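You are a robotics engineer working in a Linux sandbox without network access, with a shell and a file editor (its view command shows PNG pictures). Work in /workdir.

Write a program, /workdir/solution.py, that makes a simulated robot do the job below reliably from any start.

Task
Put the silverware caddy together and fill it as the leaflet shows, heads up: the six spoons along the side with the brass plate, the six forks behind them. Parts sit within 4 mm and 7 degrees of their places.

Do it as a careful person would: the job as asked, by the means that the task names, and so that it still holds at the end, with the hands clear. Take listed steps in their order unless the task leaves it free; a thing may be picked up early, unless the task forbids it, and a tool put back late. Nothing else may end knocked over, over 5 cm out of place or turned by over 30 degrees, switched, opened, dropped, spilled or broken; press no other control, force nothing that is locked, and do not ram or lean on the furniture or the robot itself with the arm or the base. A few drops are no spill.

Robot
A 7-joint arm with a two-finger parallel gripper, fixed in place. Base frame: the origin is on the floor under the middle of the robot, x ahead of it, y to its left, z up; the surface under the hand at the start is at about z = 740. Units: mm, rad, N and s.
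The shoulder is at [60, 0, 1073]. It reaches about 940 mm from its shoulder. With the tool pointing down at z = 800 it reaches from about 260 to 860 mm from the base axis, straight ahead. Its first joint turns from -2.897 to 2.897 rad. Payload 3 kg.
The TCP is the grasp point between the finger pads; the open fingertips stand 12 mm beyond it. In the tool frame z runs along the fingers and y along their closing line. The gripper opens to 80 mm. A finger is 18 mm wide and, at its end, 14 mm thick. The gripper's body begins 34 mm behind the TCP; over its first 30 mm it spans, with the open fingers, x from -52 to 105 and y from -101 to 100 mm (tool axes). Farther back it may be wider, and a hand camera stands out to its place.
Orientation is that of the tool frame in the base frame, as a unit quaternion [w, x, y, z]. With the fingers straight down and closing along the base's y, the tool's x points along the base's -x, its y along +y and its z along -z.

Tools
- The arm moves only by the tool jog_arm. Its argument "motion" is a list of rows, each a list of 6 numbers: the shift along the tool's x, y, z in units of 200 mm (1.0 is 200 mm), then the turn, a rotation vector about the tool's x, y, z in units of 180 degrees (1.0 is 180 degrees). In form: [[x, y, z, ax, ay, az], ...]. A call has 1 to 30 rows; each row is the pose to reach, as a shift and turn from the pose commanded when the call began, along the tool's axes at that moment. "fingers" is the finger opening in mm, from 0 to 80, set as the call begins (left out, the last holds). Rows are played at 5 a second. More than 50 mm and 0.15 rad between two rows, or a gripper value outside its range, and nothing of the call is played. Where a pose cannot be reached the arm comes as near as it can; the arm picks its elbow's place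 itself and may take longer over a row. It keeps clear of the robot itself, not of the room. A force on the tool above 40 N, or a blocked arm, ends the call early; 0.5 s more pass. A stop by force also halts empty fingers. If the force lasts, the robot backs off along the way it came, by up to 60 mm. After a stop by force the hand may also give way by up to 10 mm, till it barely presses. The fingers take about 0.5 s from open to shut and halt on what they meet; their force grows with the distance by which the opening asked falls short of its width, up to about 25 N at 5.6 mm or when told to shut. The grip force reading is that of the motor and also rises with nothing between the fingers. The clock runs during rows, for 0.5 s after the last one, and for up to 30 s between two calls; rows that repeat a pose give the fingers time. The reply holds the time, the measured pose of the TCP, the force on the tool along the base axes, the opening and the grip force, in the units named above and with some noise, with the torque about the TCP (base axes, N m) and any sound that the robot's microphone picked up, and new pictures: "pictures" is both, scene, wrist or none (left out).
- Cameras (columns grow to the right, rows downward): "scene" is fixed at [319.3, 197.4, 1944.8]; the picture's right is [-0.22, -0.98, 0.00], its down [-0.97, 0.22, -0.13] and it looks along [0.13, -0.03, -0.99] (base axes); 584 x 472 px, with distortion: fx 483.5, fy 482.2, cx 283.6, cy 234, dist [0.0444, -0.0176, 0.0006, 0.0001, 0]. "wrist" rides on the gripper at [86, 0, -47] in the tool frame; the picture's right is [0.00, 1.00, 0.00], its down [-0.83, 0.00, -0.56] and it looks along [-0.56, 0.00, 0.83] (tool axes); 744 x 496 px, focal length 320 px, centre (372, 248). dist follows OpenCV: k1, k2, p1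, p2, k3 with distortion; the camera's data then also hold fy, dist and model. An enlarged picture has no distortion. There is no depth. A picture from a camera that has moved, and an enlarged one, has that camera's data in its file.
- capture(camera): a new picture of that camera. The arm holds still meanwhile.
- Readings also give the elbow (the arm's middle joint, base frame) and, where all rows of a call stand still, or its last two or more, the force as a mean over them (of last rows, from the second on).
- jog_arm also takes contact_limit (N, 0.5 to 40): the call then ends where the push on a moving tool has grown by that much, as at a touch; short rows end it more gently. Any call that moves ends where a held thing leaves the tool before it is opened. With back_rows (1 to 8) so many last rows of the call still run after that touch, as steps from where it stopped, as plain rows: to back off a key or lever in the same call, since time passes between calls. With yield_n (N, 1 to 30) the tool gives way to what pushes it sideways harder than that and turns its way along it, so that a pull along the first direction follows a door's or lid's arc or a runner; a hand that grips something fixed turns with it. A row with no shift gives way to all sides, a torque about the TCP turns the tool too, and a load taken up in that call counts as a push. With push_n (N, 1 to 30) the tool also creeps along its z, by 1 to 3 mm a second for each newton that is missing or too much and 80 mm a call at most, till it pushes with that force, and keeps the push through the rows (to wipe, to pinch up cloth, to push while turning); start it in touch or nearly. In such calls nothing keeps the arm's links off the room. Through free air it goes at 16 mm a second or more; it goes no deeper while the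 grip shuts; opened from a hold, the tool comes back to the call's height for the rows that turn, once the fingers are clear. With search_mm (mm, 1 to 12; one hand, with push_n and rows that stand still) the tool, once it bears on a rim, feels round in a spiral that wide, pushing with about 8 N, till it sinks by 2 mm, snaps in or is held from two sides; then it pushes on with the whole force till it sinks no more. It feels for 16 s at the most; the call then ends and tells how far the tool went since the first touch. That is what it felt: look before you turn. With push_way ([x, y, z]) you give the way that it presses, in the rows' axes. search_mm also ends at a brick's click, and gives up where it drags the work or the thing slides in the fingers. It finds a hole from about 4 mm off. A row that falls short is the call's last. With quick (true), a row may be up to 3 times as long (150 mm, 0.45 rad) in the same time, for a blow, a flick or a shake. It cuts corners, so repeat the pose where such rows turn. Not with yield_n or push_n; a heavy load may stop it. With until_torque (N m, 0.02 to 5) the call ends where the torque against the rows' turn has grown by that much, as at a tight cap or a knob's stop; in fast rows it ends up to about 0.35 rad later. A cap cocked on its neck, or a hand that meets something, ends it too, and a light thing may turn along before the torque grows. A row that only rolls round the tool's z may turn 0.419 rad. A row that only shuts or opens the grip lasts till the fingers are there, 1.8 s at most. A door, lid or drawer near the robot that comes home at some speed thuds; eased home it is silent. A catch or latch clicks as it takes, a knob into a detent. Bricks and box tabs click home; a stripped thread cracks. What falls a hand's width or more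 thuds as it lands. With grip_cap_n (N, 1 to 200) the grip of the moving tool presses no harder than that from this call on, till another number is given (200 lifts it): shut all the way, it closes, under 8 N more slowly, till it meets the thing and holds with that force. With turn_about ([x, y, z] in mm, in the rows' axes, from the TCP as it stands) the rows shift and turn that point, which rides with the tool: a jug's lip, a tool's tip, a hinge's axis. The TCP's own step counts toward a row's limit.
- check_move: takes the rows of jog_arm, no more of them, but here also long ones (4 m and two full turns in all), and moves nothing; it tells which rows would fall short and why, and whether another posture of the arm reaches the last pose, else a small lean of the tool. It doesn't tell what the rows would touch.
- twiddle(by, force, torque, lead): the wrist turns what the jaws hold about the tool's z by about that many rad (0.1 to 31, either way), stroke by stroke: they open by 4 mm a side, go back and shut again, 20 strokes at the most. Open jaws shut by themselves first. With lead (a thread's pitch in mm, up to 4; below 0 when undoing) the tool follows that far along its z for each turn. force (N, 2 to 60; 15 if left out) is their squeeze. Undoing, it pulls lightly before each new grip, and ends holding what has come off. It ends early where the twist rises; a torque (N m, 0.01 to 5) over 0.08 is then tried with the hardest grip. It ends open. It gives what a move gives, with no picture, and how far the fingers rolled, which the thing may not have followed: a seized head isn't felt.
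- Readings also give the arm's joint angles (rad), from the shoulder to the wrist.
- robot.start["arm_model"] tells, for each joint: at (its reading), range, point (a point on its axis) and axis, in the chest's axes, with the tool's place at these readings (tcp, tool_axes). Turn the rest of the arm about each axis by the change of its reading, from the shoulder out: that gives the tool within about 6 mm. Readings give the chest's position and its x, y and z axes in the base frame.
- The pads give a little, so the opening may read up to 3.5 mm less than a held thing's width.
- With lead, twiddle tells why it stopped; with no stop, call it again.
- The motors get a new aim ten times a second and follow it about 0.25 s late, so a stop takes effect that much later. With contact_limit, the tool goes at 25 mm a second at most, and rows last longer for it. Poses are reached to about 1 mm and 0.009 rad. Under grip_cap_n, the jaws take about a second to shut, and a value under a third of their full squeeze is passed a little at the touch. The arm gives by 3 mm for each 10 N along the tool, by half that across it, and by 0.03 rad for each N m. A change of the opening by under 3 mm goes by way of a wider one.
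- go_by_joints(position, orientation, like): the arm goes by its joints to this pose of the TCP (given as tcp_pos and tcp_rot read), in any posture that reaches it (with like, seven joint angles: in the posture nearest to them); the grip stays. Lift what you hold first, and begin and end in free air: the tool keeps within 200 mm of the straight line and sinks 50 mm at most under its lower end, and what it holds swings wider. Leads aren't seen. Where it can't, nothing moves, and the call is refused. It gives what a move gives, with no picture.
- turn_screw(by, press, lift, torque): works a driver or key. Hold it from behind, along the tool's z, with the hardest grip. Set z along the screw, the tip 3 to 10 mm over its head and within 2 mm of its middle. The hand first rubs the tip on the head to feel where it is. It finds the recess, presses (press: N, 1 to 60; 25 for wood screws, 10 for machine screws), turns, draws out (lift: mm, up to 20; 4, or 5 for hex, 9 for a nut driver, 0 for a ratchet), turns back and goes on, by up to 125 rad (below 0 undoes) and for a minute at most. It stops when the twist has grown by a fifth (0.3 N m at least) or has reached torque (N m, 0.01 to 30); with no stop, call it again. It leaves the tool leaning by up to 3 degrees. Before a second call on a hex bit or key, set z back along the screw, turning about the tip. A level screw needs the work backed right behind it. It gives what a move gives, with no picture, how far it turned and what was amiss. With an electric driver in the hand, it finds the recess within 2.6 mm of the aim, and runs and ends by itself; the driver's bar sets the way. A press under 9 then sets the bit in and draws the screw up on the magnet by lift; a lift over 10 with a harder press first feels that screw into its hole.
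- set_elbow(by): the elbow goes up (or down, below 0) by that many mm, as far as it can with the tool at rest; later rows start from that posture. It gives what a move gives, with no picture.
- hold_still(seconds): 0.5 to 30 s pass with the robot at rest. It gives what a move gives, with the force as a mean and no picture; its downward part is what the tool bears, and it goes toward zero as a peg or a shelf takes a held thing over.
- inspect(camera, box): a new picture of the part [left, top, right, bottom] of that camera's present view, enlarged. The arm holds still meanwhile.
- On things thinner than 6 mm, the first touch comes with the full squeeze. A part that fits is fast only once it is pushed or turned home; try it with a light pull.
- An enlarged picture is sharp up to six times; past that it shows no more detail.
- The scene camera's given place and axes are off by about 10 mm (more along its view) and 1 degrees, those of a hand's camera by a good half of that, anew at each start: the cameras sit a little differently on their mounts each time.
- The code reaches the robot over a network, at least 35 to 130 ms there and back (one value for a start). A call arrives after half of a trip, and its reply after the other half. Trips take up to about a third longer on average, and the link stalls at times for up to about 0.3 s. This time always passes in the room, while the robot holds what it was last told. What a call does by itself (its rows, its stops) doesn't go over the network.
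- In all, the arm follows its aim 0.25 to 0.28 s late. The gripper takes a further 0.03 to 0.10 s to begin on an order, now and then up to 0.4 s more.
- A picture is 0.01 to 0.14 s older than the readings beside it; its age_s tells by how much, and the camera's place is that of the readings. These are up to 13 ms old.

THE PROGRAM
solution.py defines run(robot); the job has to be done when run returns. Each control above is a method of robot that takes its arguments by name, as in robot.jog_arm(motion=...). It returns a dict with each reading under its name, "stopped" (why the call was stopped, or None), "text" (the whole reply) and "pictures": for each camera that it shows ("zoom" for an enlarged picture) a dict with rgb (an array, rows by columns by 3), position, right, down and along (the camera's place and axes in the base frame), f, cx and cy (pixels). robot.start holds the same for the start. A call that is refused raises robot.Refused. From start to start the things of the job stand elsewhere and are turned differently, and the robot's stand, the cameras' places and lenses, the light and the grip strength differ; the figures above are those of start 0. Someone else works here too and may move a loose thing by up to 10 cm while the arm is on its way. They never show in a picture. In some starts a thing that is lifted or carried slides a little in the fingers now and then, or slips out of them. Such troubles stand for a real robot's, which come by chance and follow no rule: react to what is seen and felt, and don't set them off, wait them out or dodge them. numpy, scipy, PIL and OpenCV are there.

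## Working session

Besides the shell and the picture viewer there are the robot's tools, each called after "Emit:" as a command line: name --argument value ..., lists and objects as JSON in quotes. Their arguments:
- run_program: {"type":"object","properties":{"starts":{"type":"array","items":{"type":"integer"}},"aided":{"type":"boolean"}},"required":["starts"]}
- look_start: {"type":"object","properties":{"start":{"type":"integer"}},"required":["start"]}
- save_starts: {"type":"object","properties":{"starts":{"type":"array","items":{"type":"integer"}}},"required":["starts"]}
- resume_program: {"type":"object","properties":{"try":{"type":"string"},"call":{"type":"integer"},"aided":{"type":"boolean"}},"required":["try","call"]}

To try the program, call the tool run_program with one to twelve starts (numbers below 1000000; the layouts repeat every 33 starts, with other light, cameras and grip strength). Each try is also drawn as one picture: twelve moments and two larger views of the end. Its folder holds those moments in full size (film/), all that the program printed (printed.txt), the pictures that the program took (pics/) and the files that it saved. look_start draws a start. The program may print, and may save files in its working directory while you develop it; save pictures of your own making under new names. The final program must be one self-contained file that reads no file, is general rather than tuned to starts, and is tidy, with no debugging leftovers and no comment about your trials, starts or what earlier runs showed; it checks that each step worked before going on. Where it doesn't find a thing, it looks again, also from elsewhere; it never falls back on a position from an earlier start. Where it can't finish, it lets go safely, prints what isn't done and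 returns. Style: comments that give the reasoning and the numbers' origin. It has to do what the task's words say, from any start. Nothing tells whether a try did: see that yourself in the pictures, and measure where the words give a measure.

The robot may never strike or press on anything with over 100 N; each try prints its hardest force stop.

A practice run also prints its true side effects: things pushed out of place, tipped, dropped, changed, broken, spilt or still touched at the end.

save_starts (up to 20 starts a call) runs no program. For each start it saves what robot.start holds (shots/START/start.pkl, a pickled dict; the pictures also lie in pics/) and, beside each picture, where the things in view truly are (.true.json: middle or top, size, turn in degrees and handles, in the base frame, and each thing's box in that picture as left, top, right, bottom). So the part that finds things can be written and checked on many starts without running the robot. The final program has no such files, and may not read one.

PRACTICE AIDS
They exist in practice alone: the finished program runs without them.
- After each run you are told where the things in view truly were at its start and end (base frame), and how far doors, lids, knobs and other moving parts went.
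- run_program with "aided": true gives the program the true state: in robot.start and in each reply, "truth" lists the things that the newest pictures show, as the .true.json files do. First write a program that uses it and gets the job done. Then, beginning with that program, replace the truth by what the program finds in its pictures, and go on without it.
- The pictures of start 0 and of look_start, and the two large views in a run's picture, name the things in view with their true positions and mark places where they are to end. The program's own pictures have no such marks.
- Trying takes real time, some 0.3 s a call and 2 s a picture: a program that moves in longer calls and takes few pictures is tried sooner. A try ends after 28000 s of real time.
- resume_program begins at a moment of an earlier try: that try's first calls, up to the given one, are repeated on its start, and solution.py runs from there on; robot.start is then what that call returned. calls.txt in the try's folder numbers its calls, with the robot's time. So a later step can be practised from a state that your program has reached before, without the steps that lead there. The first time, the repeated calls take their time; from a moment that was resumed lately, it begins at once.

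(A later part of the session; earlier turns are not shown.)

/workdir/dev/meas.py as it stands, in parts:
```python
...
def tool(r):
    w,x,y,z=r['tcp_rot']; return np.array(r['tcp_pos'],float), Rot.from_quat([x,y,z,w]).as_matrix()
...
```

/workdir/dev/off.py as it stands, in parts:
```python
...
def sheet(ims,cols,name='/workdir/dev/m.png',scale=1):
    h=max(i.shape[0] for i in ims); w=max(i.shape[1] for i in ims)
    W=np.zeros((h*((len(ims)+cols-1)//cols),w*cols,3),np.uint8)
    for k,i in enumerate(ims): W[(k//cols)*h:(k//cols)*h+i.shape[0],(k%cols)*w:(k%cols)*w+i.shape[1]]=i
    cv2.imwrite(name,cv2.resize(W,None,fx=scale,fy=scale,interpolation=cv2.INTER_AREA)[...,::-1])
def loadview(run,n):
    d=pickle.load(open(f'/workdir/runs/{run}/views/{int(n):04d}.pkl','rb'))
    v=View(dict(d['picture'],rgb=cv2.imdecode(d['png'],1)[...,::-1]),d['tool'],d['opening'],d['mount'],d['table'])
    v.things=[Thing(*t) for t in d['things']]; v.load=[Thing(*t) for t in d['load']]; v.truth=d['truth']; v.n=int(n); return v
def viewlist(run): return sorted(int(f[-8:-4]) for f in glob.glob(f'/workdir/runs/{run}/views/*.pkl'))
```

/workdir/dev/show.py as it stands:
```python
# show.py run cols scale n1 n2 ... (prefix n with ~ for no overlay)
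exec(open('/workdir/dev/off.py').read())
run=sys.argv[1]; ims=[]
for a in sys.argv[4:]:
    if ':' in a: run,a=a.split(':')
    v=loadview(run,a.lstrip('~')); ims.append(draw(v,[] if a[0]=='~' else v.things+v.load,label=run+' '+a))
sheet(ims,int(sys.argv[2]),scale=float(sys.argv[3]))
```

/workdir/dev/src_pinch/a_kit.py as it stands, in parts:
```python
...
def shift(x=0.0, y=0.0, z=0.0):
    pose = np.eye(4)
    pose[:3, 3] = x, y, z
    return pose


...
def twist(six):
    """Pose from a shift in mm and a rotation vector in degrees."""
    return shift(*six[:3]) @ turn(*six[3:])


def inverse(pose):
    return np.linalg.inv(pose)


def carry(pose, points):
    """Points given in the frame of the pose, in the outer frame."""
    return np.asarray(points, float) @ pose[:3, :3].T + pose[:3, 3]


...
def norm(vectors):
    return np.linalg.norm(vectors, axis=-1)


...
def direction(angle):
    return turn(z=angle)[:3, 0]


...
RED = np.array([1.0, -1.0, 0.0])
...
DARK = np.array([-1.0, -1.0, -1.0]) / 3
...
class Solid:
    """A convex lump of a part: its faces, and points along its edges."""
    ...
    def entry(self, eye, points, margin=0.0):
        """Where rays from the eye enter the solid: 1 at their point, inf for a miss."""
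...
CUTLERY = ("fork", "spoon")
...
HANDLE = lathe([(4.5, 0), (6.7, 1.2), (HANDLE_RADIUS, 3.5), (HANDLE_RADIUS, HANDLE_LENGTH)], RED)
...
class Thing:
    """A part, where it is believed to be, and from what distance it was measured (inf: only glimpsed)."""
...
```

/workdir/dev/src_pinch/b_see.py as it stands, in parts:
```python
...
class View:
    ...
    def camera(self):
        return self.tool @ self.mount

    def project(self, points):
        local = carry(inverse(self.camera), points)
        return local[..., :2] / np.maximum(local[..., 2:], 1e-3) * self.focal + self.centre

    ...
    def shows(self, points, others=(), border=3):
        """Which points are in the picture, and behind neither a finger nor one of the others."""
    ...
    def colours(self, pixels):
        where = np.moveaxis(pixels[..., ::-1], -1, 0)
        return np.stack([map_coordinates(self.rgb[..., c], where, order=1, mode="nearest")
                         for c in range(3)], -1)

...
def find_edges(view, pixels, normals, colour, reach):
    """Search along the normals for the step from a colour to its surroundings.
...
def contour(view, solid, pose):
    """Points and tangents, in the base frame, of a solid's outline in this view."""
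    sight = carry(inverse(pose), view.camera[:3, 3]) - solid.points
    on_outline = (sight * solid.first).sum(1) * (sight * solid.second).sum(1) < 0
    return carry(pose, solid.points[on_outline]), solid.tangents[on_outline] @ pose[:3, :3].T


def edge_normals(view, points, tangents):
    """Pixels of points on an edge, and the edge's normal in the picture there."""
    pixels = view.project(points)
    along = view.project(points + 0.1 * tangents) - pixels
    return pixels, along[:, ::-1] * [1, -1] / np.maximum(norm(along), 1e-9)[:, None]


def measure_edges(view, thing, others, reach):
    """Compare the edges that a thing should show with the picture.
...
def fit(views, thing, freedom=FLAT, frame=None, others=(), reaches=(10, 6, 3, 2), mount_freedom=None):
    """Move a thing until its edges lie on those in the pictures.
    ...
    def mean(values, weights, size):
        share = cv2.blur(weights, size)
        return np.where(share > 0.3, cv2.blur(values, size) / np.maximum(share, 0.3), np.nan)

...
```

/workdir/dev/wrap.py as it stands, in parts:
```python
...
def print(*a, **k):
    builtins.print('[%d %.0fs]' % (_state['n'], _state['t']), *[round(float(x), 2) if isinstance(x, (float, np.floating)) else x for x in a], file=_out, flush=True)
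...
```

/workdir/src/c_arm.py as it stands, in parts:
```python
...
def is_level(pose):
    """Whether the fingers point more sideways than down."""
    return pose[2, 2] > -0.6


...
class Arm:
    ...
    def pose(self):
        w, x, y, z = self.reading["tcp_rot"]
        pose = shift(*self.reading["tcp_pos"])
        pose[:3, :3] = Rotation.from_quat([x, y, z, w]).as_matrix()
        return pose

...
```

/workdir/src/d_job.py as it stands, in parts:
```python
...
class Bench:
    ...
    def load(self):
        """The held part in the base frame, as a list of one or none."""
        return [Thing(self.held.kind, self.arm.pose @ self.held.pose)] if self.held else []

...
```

View /workdir/dev/m.png

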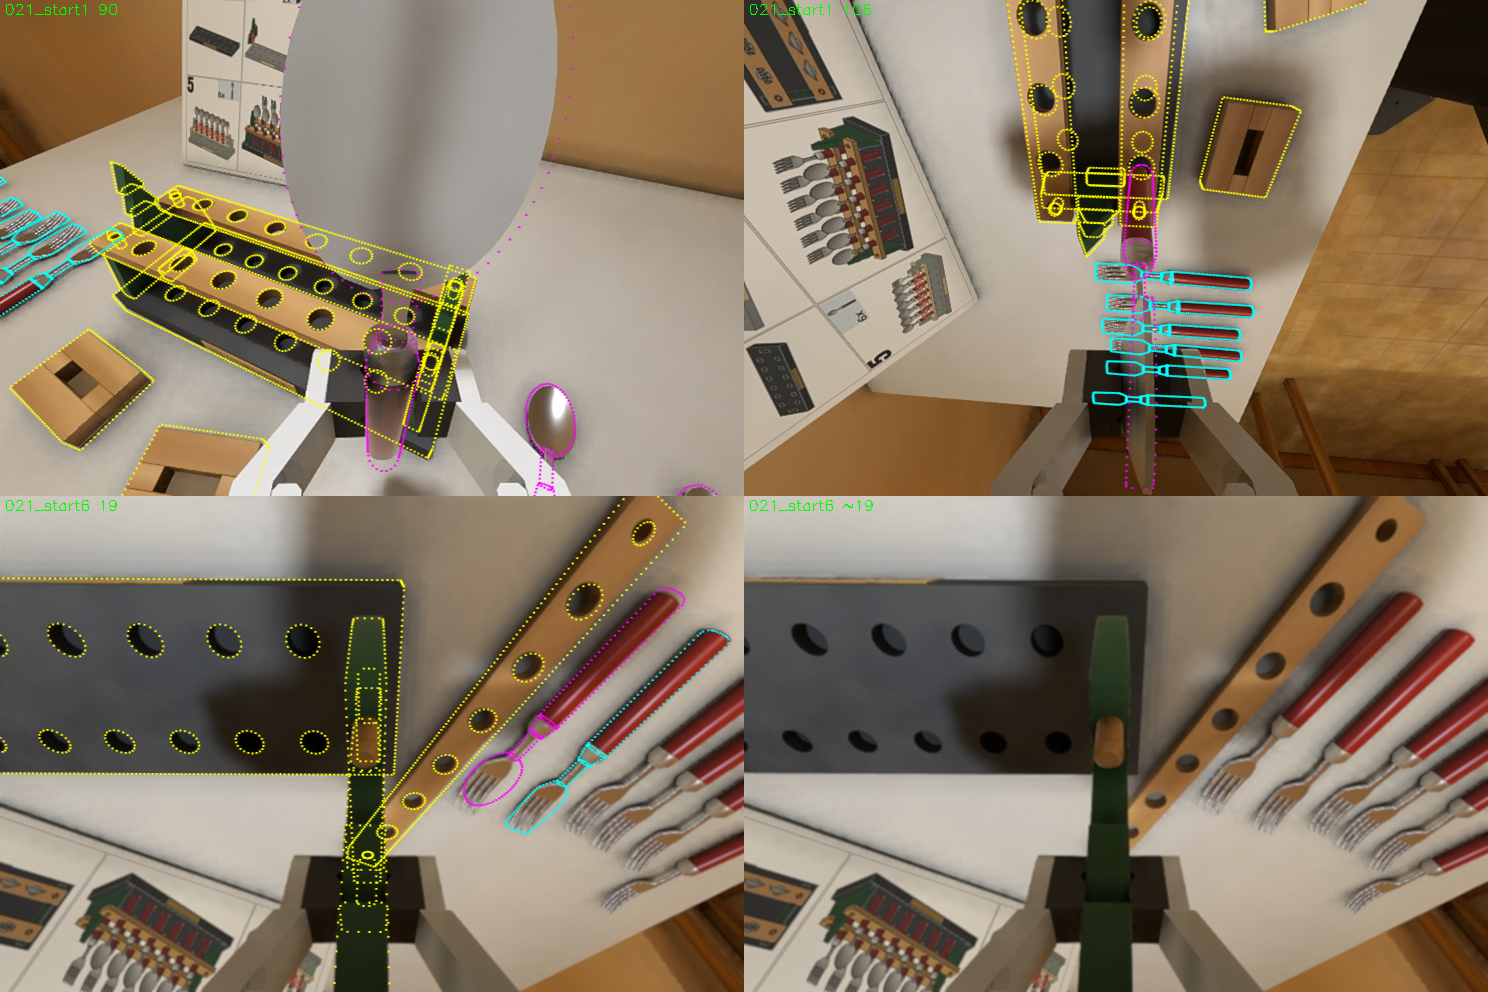

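```bash
cd /workdir; cat > dev/t13.py <<'E'
exec(open('/workdir/dev/off.py').read())
HANDLE.colour=np.array([RED,DARK/2])
for run in sys.argv[1:]:
  for n in viewlist(run):
    v=loadview(run,n)
    if not v.load or v.load[0].kind not in CUTLERY or v.load[0].pose[2,2]<.9 or is_level(v.tool) or v.tool[2,3]<990: continue
    t=Thing(v.load[0].kind,v.load[0].pose); sh,c=fit([v],t,(1,1.5,2,3,2,0),v.tool,reaches=(8,5,3,2))
    g=inverse(t.pose)@v.tool
    print(run[-7:],n,t.kind,'%.2f'%sh,'tcp in piece',g[:3,3],'slope %.2f'%np.degrees(np.arctan2(g[1,2],-g[2,2])),'end',carry(inverse(t.pose),v.load[0].pose[:3,3]),'yaw',round(g[0,0]),'w',v.opening)
E
python3 dev/t13.py 020_start1 021_start1 021_start2 021_start11
```

```text
Traceback (most recent call last):
  File "/workdir/dev/t13.py", line 9, in <module>
    print(run[-7:],n,t.kind,'%.2f'%sh,'tcp in piece',g[:3,3],'slope %.2f'%np.degrees(np.arctan2(g[1,2],-g[2,2])),'end',carry(inverse(t.pose),v.load[0].pose[:3,3]),'yaw',round(g[0,0]),'w',v.opening)
                                                                                                                                                                                           ^^^^^^^^^
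AttributeError: 'View' object has no attribute 'opening'
```

```bash
cd /workdir; sed -i "s/,'w',v.opening)/)/" dev/t13.py; python3 dev/t13.py 020_start1 021_start1 021_start2 021_start11
```

```text
_start1 116 fork 0.82 tcp in piece [  1.69   0.33 167.28] slope 11.27 end [0.6  0.26 0.23] yaw 1
_start1 167 fork 0.87 tcp in piece [  0.8    0.58 167.7 ] slope 10.98 end [ 1.03 -0.38  0.86] yaw 1
_start1 202 fork 0.88 tcp in piece [  1.64   0.88 168.63] slope 10.98 end [1.19 0.1  0.91] yaw 1
_start1 236 fork 0.88 tcp in piece [  0.06   0.64 168.89] slope 11.23 end [0.82 0.64 0.97] yaw 1
_start1 267 fork 0.88 tcp in piece [  0.91   0.56 168.19] slope 11.33 end [0.97 0.74 0.73] yaw 1
_start1 106 spoon 0.83 tcp in piece [  0.16   0.4  165.29] slope 2.98 end [ 0.31 -3.7   0.26] yaw 1
_start1 138 spoon 0.74 tcp in piece [ -0.32  -1.57 165.99] slope 3.44 end [-0.47 -4.33  0.79] yaw 1
_start1 173 spoon 0.86 tcp in piece [  1.18   0.5  166.  ] slope 3.12 end [-0.06 -3.18  1.19] yaw 1
_start1 205 fork 0.78 tcp in piece [  1.33   0.05 167.1 ] slope 11.25 end [ 0.11 -0.18  0.48] yaw 1
_start2 86 spoon 0.95 tcp in piece [  0.16   0.57 166.48] slope 3.13 end [ 0.22 -3.08  1.28] yaw 1
_start2 122 spoon 0.82 tcp in piece [  0.34   1.01 165.85] slope 3.11 end [ 0.88 -2.7   0.68] yaw 1
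_start2 150 spoon 0.88 tcp in piece [  0.26   1.22 165.27] slope 3.10 end [ 0.59 -2.54  0.84] yaw 1
_start2 178 fork 0.79 tcp in piece [  0.35   0.71 167.57] slope 11.22 end [0.72 0.55 0.16] yaw 1
start11 96 spoon 0.74 tcp in piece [ -0.11  -0.69 166.23] slope 3.21 end [-0.64 -4.1   1.22] yaw -1
start11 129 spoon 0.71 tcp in piece [  0.34   0.4  165.9 ] slope 2.25 end [-1.56 -5.79  0.97] yaw -1
start11 136 spoon 0.64 tcp in piece [  0.32   0.49 165.03] slope 1.93 end [-2.98 -6.61  0.17] yaw -1
```

```bash
cd /workdir; python3 dev/show.py 021_start1 2 1 ~97 ~199 ~200 ~216 ~189 ~214
```

```text
(no output)
```

View /workdir/dev/m.png

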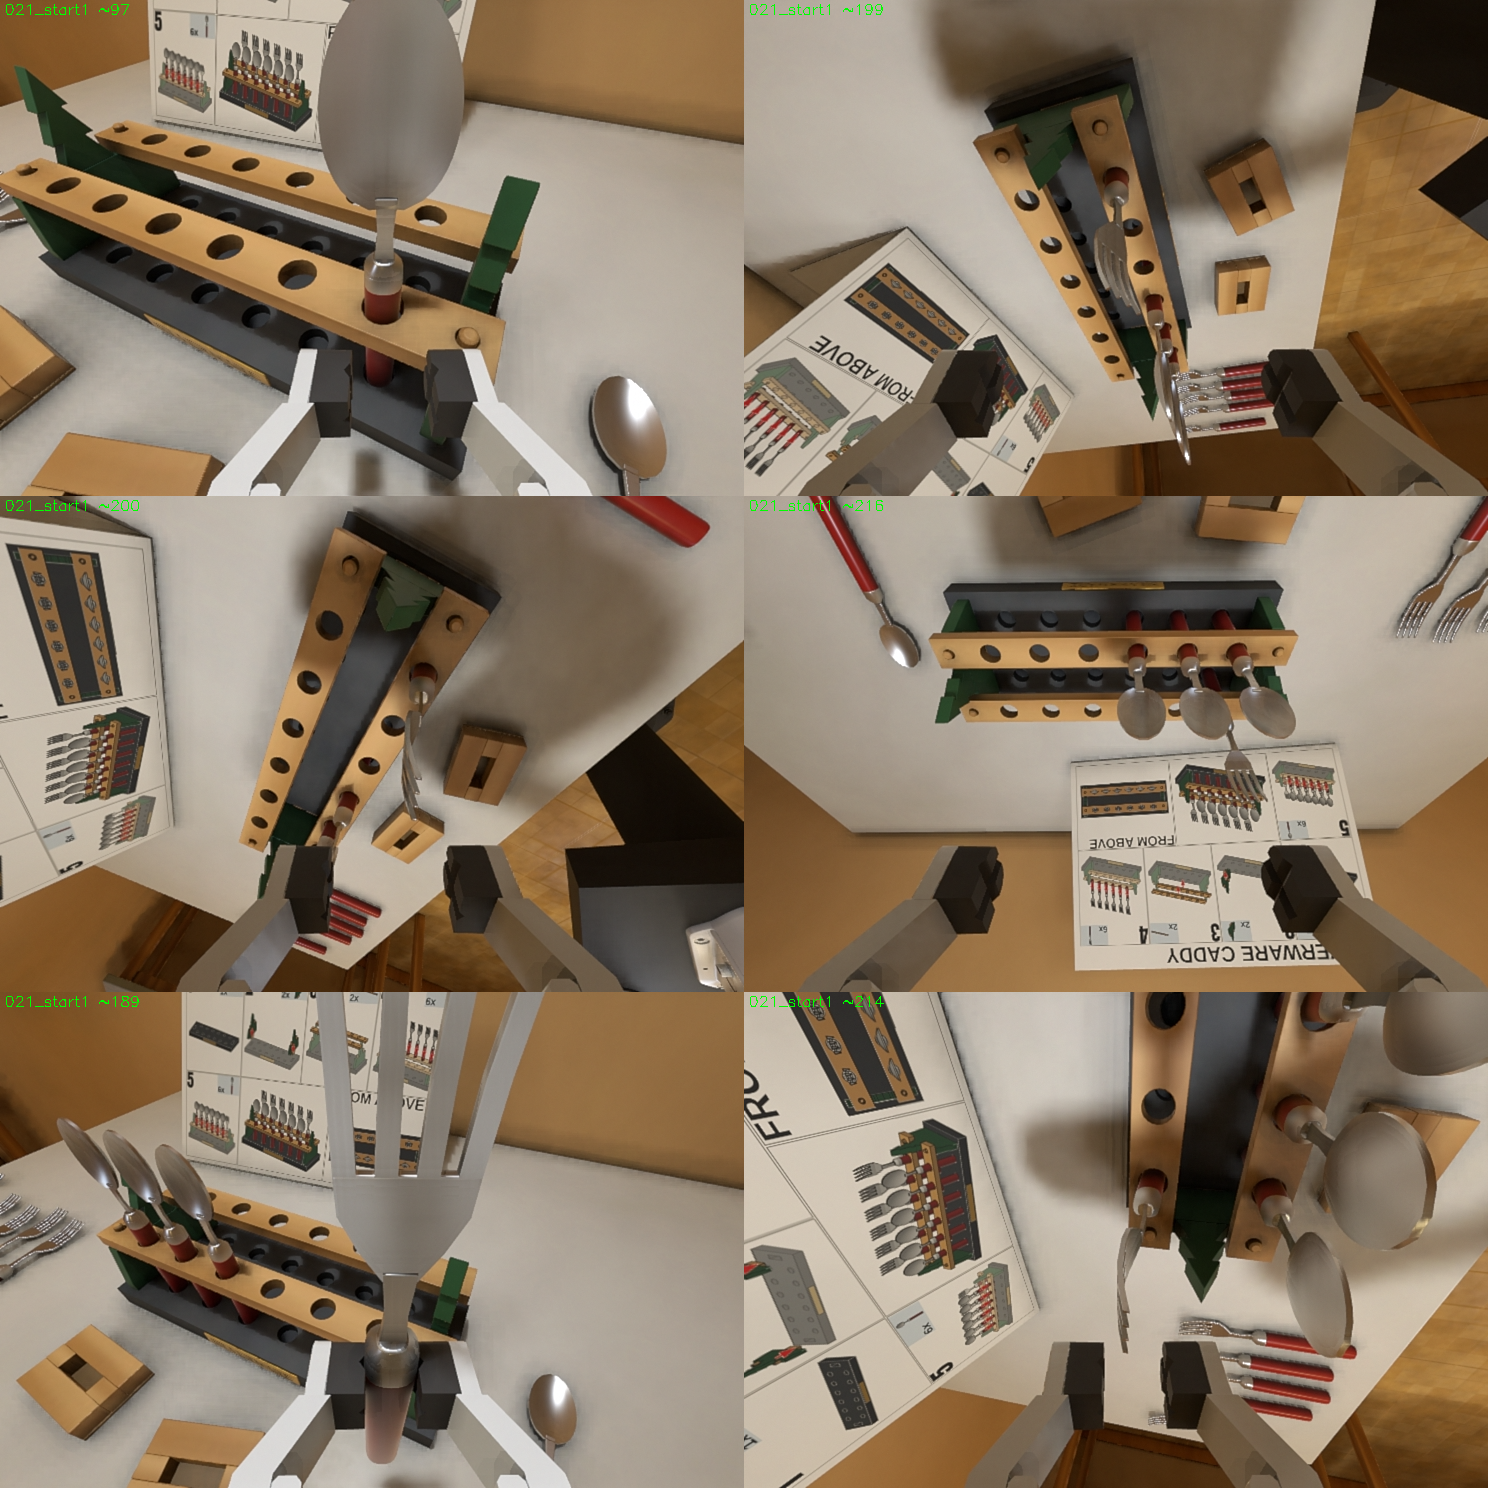

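```bash
cd /workdir; python3 dev/show.py 021_start11 2 0.9 74 72 021_start1:43 81
```

```text
(no output)
```

View /workdir/dev/m.png

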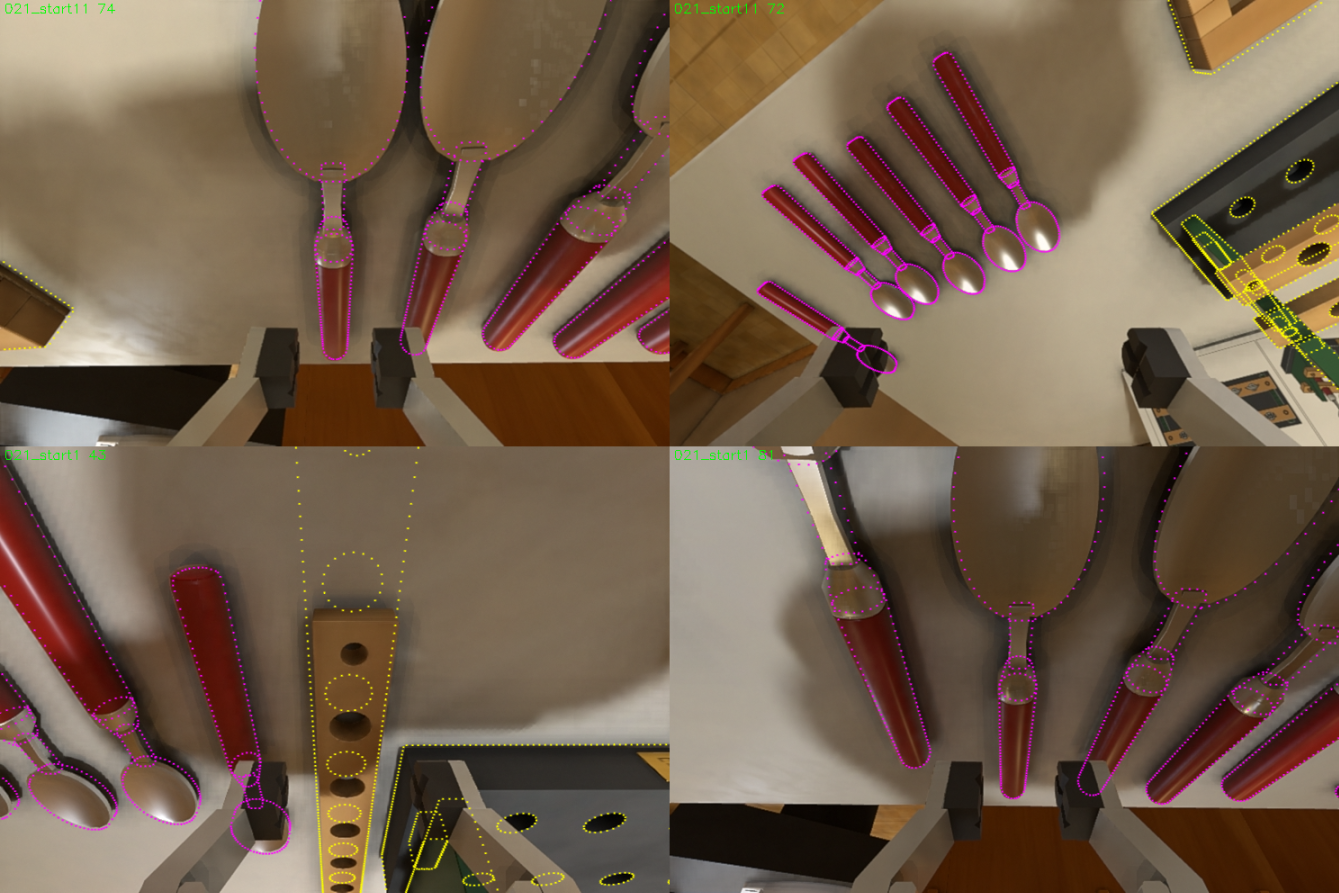

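```bash
cd /workdir; cat > dev/t14.py <<'E'
exec(open('/workdir/dev/off.py').read())
for run,n in (('021_start11',74),('021_start11',154),('021_start1',81),('021_start1',90)):
    v=loadview(run,n); t=min([t for t in v.things+v.load if t.kind in CUTLERY],key=lambda t:norm(t.middle-v.tool[:3,3]))
    P,rate,off,f=measure_edges(v,t,[],5); L=carry(inverse(t.pose),P); o=np.lexsort((L[:,2],L[:,0]>0))[::3]
    print(run,n,' '.join('%.0f:%.1f%s'%(L[i,2],off[i],'' if f[i] else 'x') for i in o))
v=loadview('021_start11',74); a=v.rgb[230:420,310:430].astype(np.uint8); b=loadview('021_start1',90).rgb[306:496,325:445].astype(np.uint8); c=loadview('021_start1',106).rgb[150:340,340:460].astype(np.uint8)
sheet([cv2.resize(i,None,fx=3.5,fy=3.5,interpolation=cv2.INTER_CUBIC) for i in (a,b,c)],3)
E
python3 dev/t14.py
```

```text
021_start11 74 1:1.7 4:1.9 5:0.7 14:-3.2 23:-3.0 32:-3.2 41:-3.6 50:-4.1 59:-4.5 68:-4.7 77:-5.1 86:-5.2x 95:1.1x 1:1.5 4:-0.9 5:-1.1 14:-1.3 23:-1.3 32:-2.7 41:-2.6 50:-2.5 59:-2.8 68:-2.5 77:-2.5 86:-1.5 95:-1.0x
021_start11 154 1:0.7 4:1.2 5:-2.8 14:-3.2 23:-3.4 32:-3.6 41:-3.9 50:-4.1 59:-4.4 68:-4.7 77:-5.0 86:1.2 95:1.7x 1:0.5 3:-0.3 5:-1.0 14:-0.7 23:-2.3 32:-2.9 41:-2.7 50:-2.7 59:-3.0 68:-2.6 77:-2.2x 86:-2.4 95:-4.4x
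021_start1 81 1:0.5 4:1.5 5:0.9 14:-0.6 23:-0.8 32:-0.6 41:-4.5 50:-3.8 59:-4.1 68:-4.4 77:-4.8 86:1.1 95:1.9x 1:0.4 4:-0.1 8:-0.9 17:-1.2 26:-2.1 35:-2.2 44:-2.5 53:-2.6 62:-2.5 71:-2.4 80:-2.5 89:-2.4 96:-4.2x
021_start1 90 3:1.5x 3:1.2x 3:-5.2x 11:-4.1 20:-4.0 29:-3.3x 38:-3.3 47:-3.3 56:-3.0
```

View /workdir/dev/m.png

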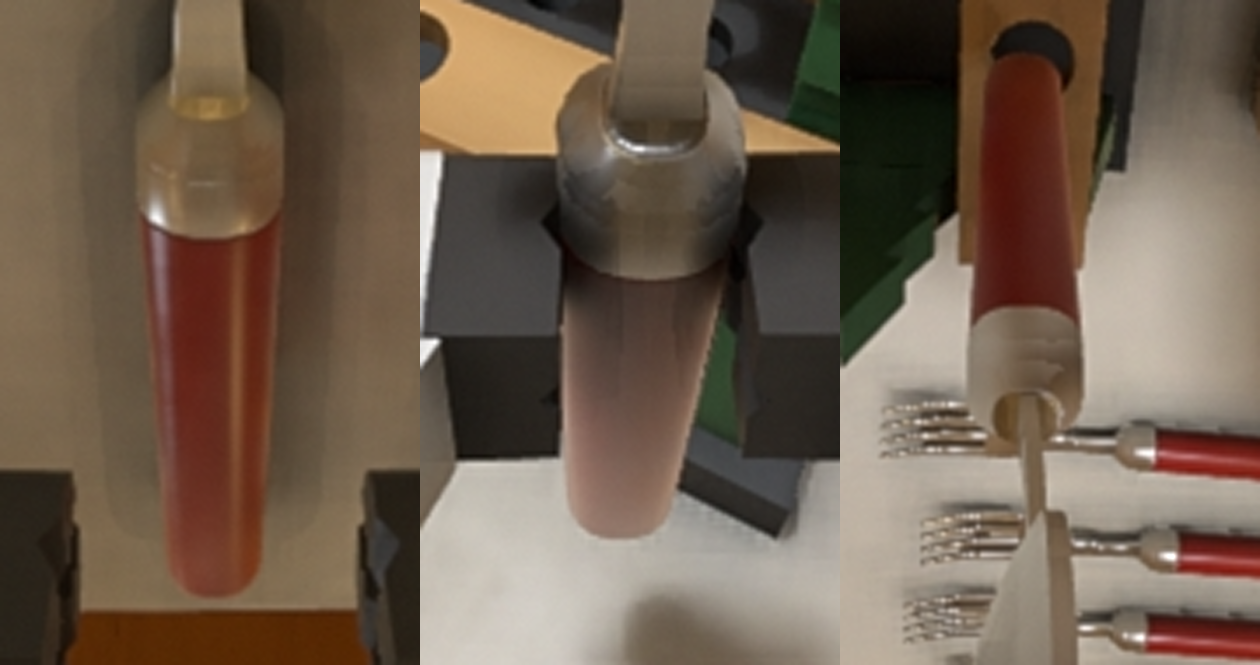

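```bash
cd /workdir; cat > dev/t15.py <<'E'
exec(open('/workdir/dev/off.py').read())
def rect(v,t,plane,off,s=6):
    z=np.arange(200,80,-1/s); u=np.arange(-22,22,1/s)
    G=np.stack(np.broadcast_arrays(*( (u[None],off,z[:,None]) if plane=='x' else (off,u[None],z[:,None]))),-1).astype(float)
    im=np.clip(v.colours(v.project(carry(t.pose,G)))*1.3,0,255).astype(np.uint8).copy()
    for zz in range(90,200,10): cv2.line(im,(0,(200-zz)*s),(12,(200-zz)*s),(0,255,0)); cv2.putText(im,str(zz),(12,(200-zz)*s+4),0,.35,(0,255,0))
    for uu in range(-20,21,5): cv2.line(im,((uu+22)*s,0),((uu+22)*s,14 if uu else 720),(0,255,0))
    return im
def near(v): return min([t for t in v.things+v.load if t.kind in CUTLERY],key=lambda t:norm(t.middle-v.tool[:3,3]))
ims=[]
for run,n,pl in (('021_start1',197,'x'),('021_start1',97,'x'),('021_start1',205,'y'),('021_start1',173,'y'),('021_start2',178,'y'),('021_start2',86,'y')):
    v=loadview(run,n); t=near(v); e=carry(inverse(t.pose),v.camera[:3,3]); print(e)
    ims.append(rect(v,t,pl,0 if pl=='x' else np.sign(e[0])*10))
sheet(ims,6)
E
python3 dev/t15.py
```

```text
[ -6.25 -79.91 189.28]
[ -5.44 -79.84 193.44]
[ 84.55  -3.58 215.49]
[ 84.4    2.25 213.81]
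[ 86.86 -10.36 225.  ]
[ 86.7   -3.3  223.65]
```

View /workdir/dev/m.png

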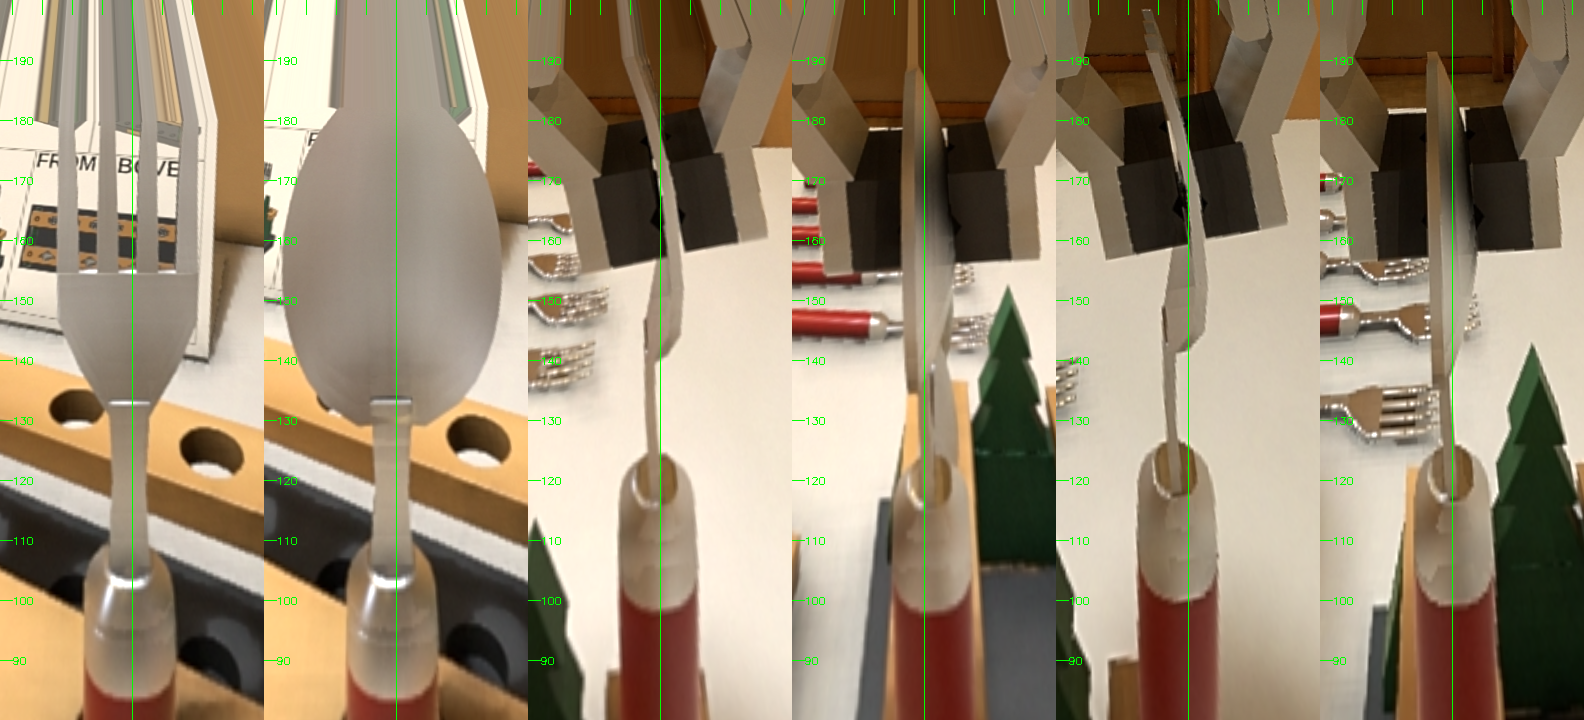

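```bash
cd /workdir; cat > dev/t16.py <<'E'
exec(open('/workdir/dev/off.py').read())
from scipy.optimize import least_squares
from scipy.sparse import lil_matrix
P0=dict(rh=7.3,r0=4.5,r1=6.5,rf=7.6,zf=101,rf2=6.3,zf2=105.5,rf3=4.2,zf3=108,wn=3.2,wn2=3.5,yn=-.5,yn2=-.7,tn=1.0,
 fz0=132.5,fw0=4,fy0=-.5,fz1=140,fw1=9.5,fy1=.7,fz2=146,fw2=11.8,fy2=1.3,fy3=1.6,fy4=.3,fw4=11.6,fy5=-2,fw5=11.2,fy6=-5,fw6=10.5,ft=1.0,
 sz=157.5,sa=27.5,sb=17.5,sy=-3.0,sy2=-1.4,sk=0.,sd=4.2)
names=list(P0)
def ring(prof): return np.array([r*direction(a)+[0,0,z] for r,z in prof for a in np.arange(20)*18])
def strip(prof,t): return np.array([(s*w,y+k*t,z) for w,y,z in prof for s in(-1,1) for k in(-1,1)])
def make(x,kind):
    p=dict(zip(names,x)); g=type('g',(),p)
    L=[ring([(g.r0,0),(g.r1,1.2),(g.rh,3.5),(g.rh,96)]),ring([(g.rf,96),(g.rf,g.zf),(g.rf2,g.zf2),(g.rf3,g.zf3)]),strip([(g.wn,g.yn,108),(g.wn2,g.yn2,133)],g.tn)]
    if kind=='fork': L+=[strip([(g.fw0,g.fy0,g.fz0),(g.fw1,g.fy1,g.fz1),(g.fw2,g.fy2,g.fz2),(g.fw2,g.fy3,154.5)],g.ft),strip([(g.fw2,g.fy3,154.5),(g.fw4,g.fy4,167)],g.ft),strip([(g.fw4,g.fy4,167),(g.fw5,g.fy5,178),(g.fw6,g.fy6,190)],g.ft)]
    else:
        A=np.radians(np.arange(0,360,15)+7.5)
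        L+=[np.array([(f*g.sb*np.sin(a),y+g.sk*np.cos(a)*f,g.sz+f*g.sa*np.cos(a)) for f,y in((1,g.sy),(1,g.sy2),(.7,g.sy2+.51*(g.sd-g.sy2)),(.35,g.sy2+.88*(g.sd-g.sy2))) for a in A])]
    return L
D=[]
for run in ('021_start1','021_start2','021_start11'):
    for n in viewlist(run):
        v=loadview(run,n); c=[t for t in v.things+v.load if t.kind in CUTLERY]
        if not c or (run=='021_start11' and n>134): continue
        t=min(c,key=lambda t:norm(t.middle-v.tool[:3,3]))
        if norm(carry(t.pose,[0,0,130])-v.camera[:3,3])<135 and v.shows(t.points).mean()>.4: D.append([v,t,run,n])
print(len(D))
x=np.array(list(P0.values()),float); x0=x.copy(); Q=np.zeros((len(D),6))
pose=lambda t,q:t.pose@shift(z=100)@twist(q)@shift(z=-100)
for it,reach in enumerate((7,5,4,3,2.5)):
    obs=[]
    for (v,t,_,_),q in zip(D,Q):
        S=[Solid(c) for c in make(x,t.kind)]; T=pose(t,q); e=carry(inverse(T),v.camera[:3,3]); o=[]
        others=[u for u in v.things if u is not t and u.kind not in ('base',) and norm(u.middle-t.middle)<200]
        for s in S:
            p,tg=contour(v,s,T); k=v.shows(p,others)
            for s2 in S:
                if s2 is not s: k&=s2.entry(e,carry(inverse(T),p),.3)>1e9
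            if k.sum()==0: o.append(np.zeros((0,2))); continue
            px,nr=edge_normals(v,p[k],tg[k]); off,c=find_edges(v,px,nr,None,reach); o.append((px+nr*off[:,None])[c>.08])
        obs.append(o)
    def res(z):
        xx=z[:len(x)]; M={k:make(xx,k) for k in CUTLERY}; R=[]
        for (v,t,_,_),q,o in zip(D,z[len(x):].reshape(-1,6),obs):
            for c,px in zip(M[t.kind],o):
                if len(px): H=ConvexHull(v.project(carry(pose(t,q),c))).equations; R.append((px@H[:,:2].T+H[:,2]).max(1))
            R.append(q/[1,1,1,1,1,1.5])
        return np.concatenate(R+[(xx-x0)/1.])
    z=np.append(x,Q); m=len(res(z)); J=lil_matrix((m,len(z))); J[:,:len(x)]=1; r=0
    for i,o in enumerate(obs): k=sum(map(len,o))+6; J[r:r+k,len(x)+6*i:len(x)+6*i+6]=1; r+=k
    s=least_squares(res,z,jac_sparsity=J,loss='cauchy',f_scale=reach/3,max_nfev=6,diff_step=None); x=s.x[:len(x)]; Q=s.x[len(x):].reshape(-1,6)
    print(reach,m,np.median(abs(s.fun)),np.mean(abs(s.fun)<1.5),flush=True)
print({k:round(a,2) for k,a in zip(names,x)}); print(Q.mean(0),Q.std(0))
E
time python3 dev/t16.py
```

```text
41
7 4808 1.149199254812416 0.5898502495840267
5 4860 0.8346601551625952 0.6983539094650206
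4 4813 0.7105791305303342 0.7641803448992313
3 4613 0.6312519449850242 0.8200737047474529
2.5 4568 0.5404204007164424 0.8664623467600701
{'rh': np.float64(7.41), 'r0': np.float64(4.5), 'r1': np.float64(6.89), 'rf': np.float64(7.48), 'zf': np.float64(101.29), 'rf2': np.float64(6.11), 'zf2': np.float64(105.13), 'rf3': np.float64(3.9), 'zf3': np.float64(107.77), 'wn': np.float64(2.93), 'wn2': np.float64(2.92), 'yn': np.float64(-0.56), 'yn2': np.float64(-0.8), 'tn': np.float64(0.92), 'fz0': np.float64(132.49), 'fw0': np.float64(4.09), 'fy0': np.float64(-0.73), 'fz1': np.float64(140.2), 'fw1': np.float64(9.03), 'fy1': np.float64(0.72), 'fz2': np.float64(146.07), 'fw2': np.float64(11.68), 'fy2': np.float64(1.51), 'fy3': np.float64(1.72), 'fy4': np.float64(0.47), 'fw4': np.float64(11.35), 'fy5': np.float64(-1.93), 'fw5': np.float64(11.13), 'fy6': np.float64(-5.03), 'fw6': np.float64(10.56), 'ft': np.float64(0.86), 'sz': np.float64(156.67), 'sa': np.float64(28.14), 'sb': np.float64(17.55), 'sy': np.float64(-3.67), 'sy2': np.float64(-0.85), 'sk': np.float64(-0.26), 'sd': np.float64(4.74)}
[-0.13  0.13 -0.03  0.09  0.02  0.01] [0.46 0.38 0.3  0.34 0.17 0.03]
real	1m46.787s
user	1m41.889s
sys	0m2.476s
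```

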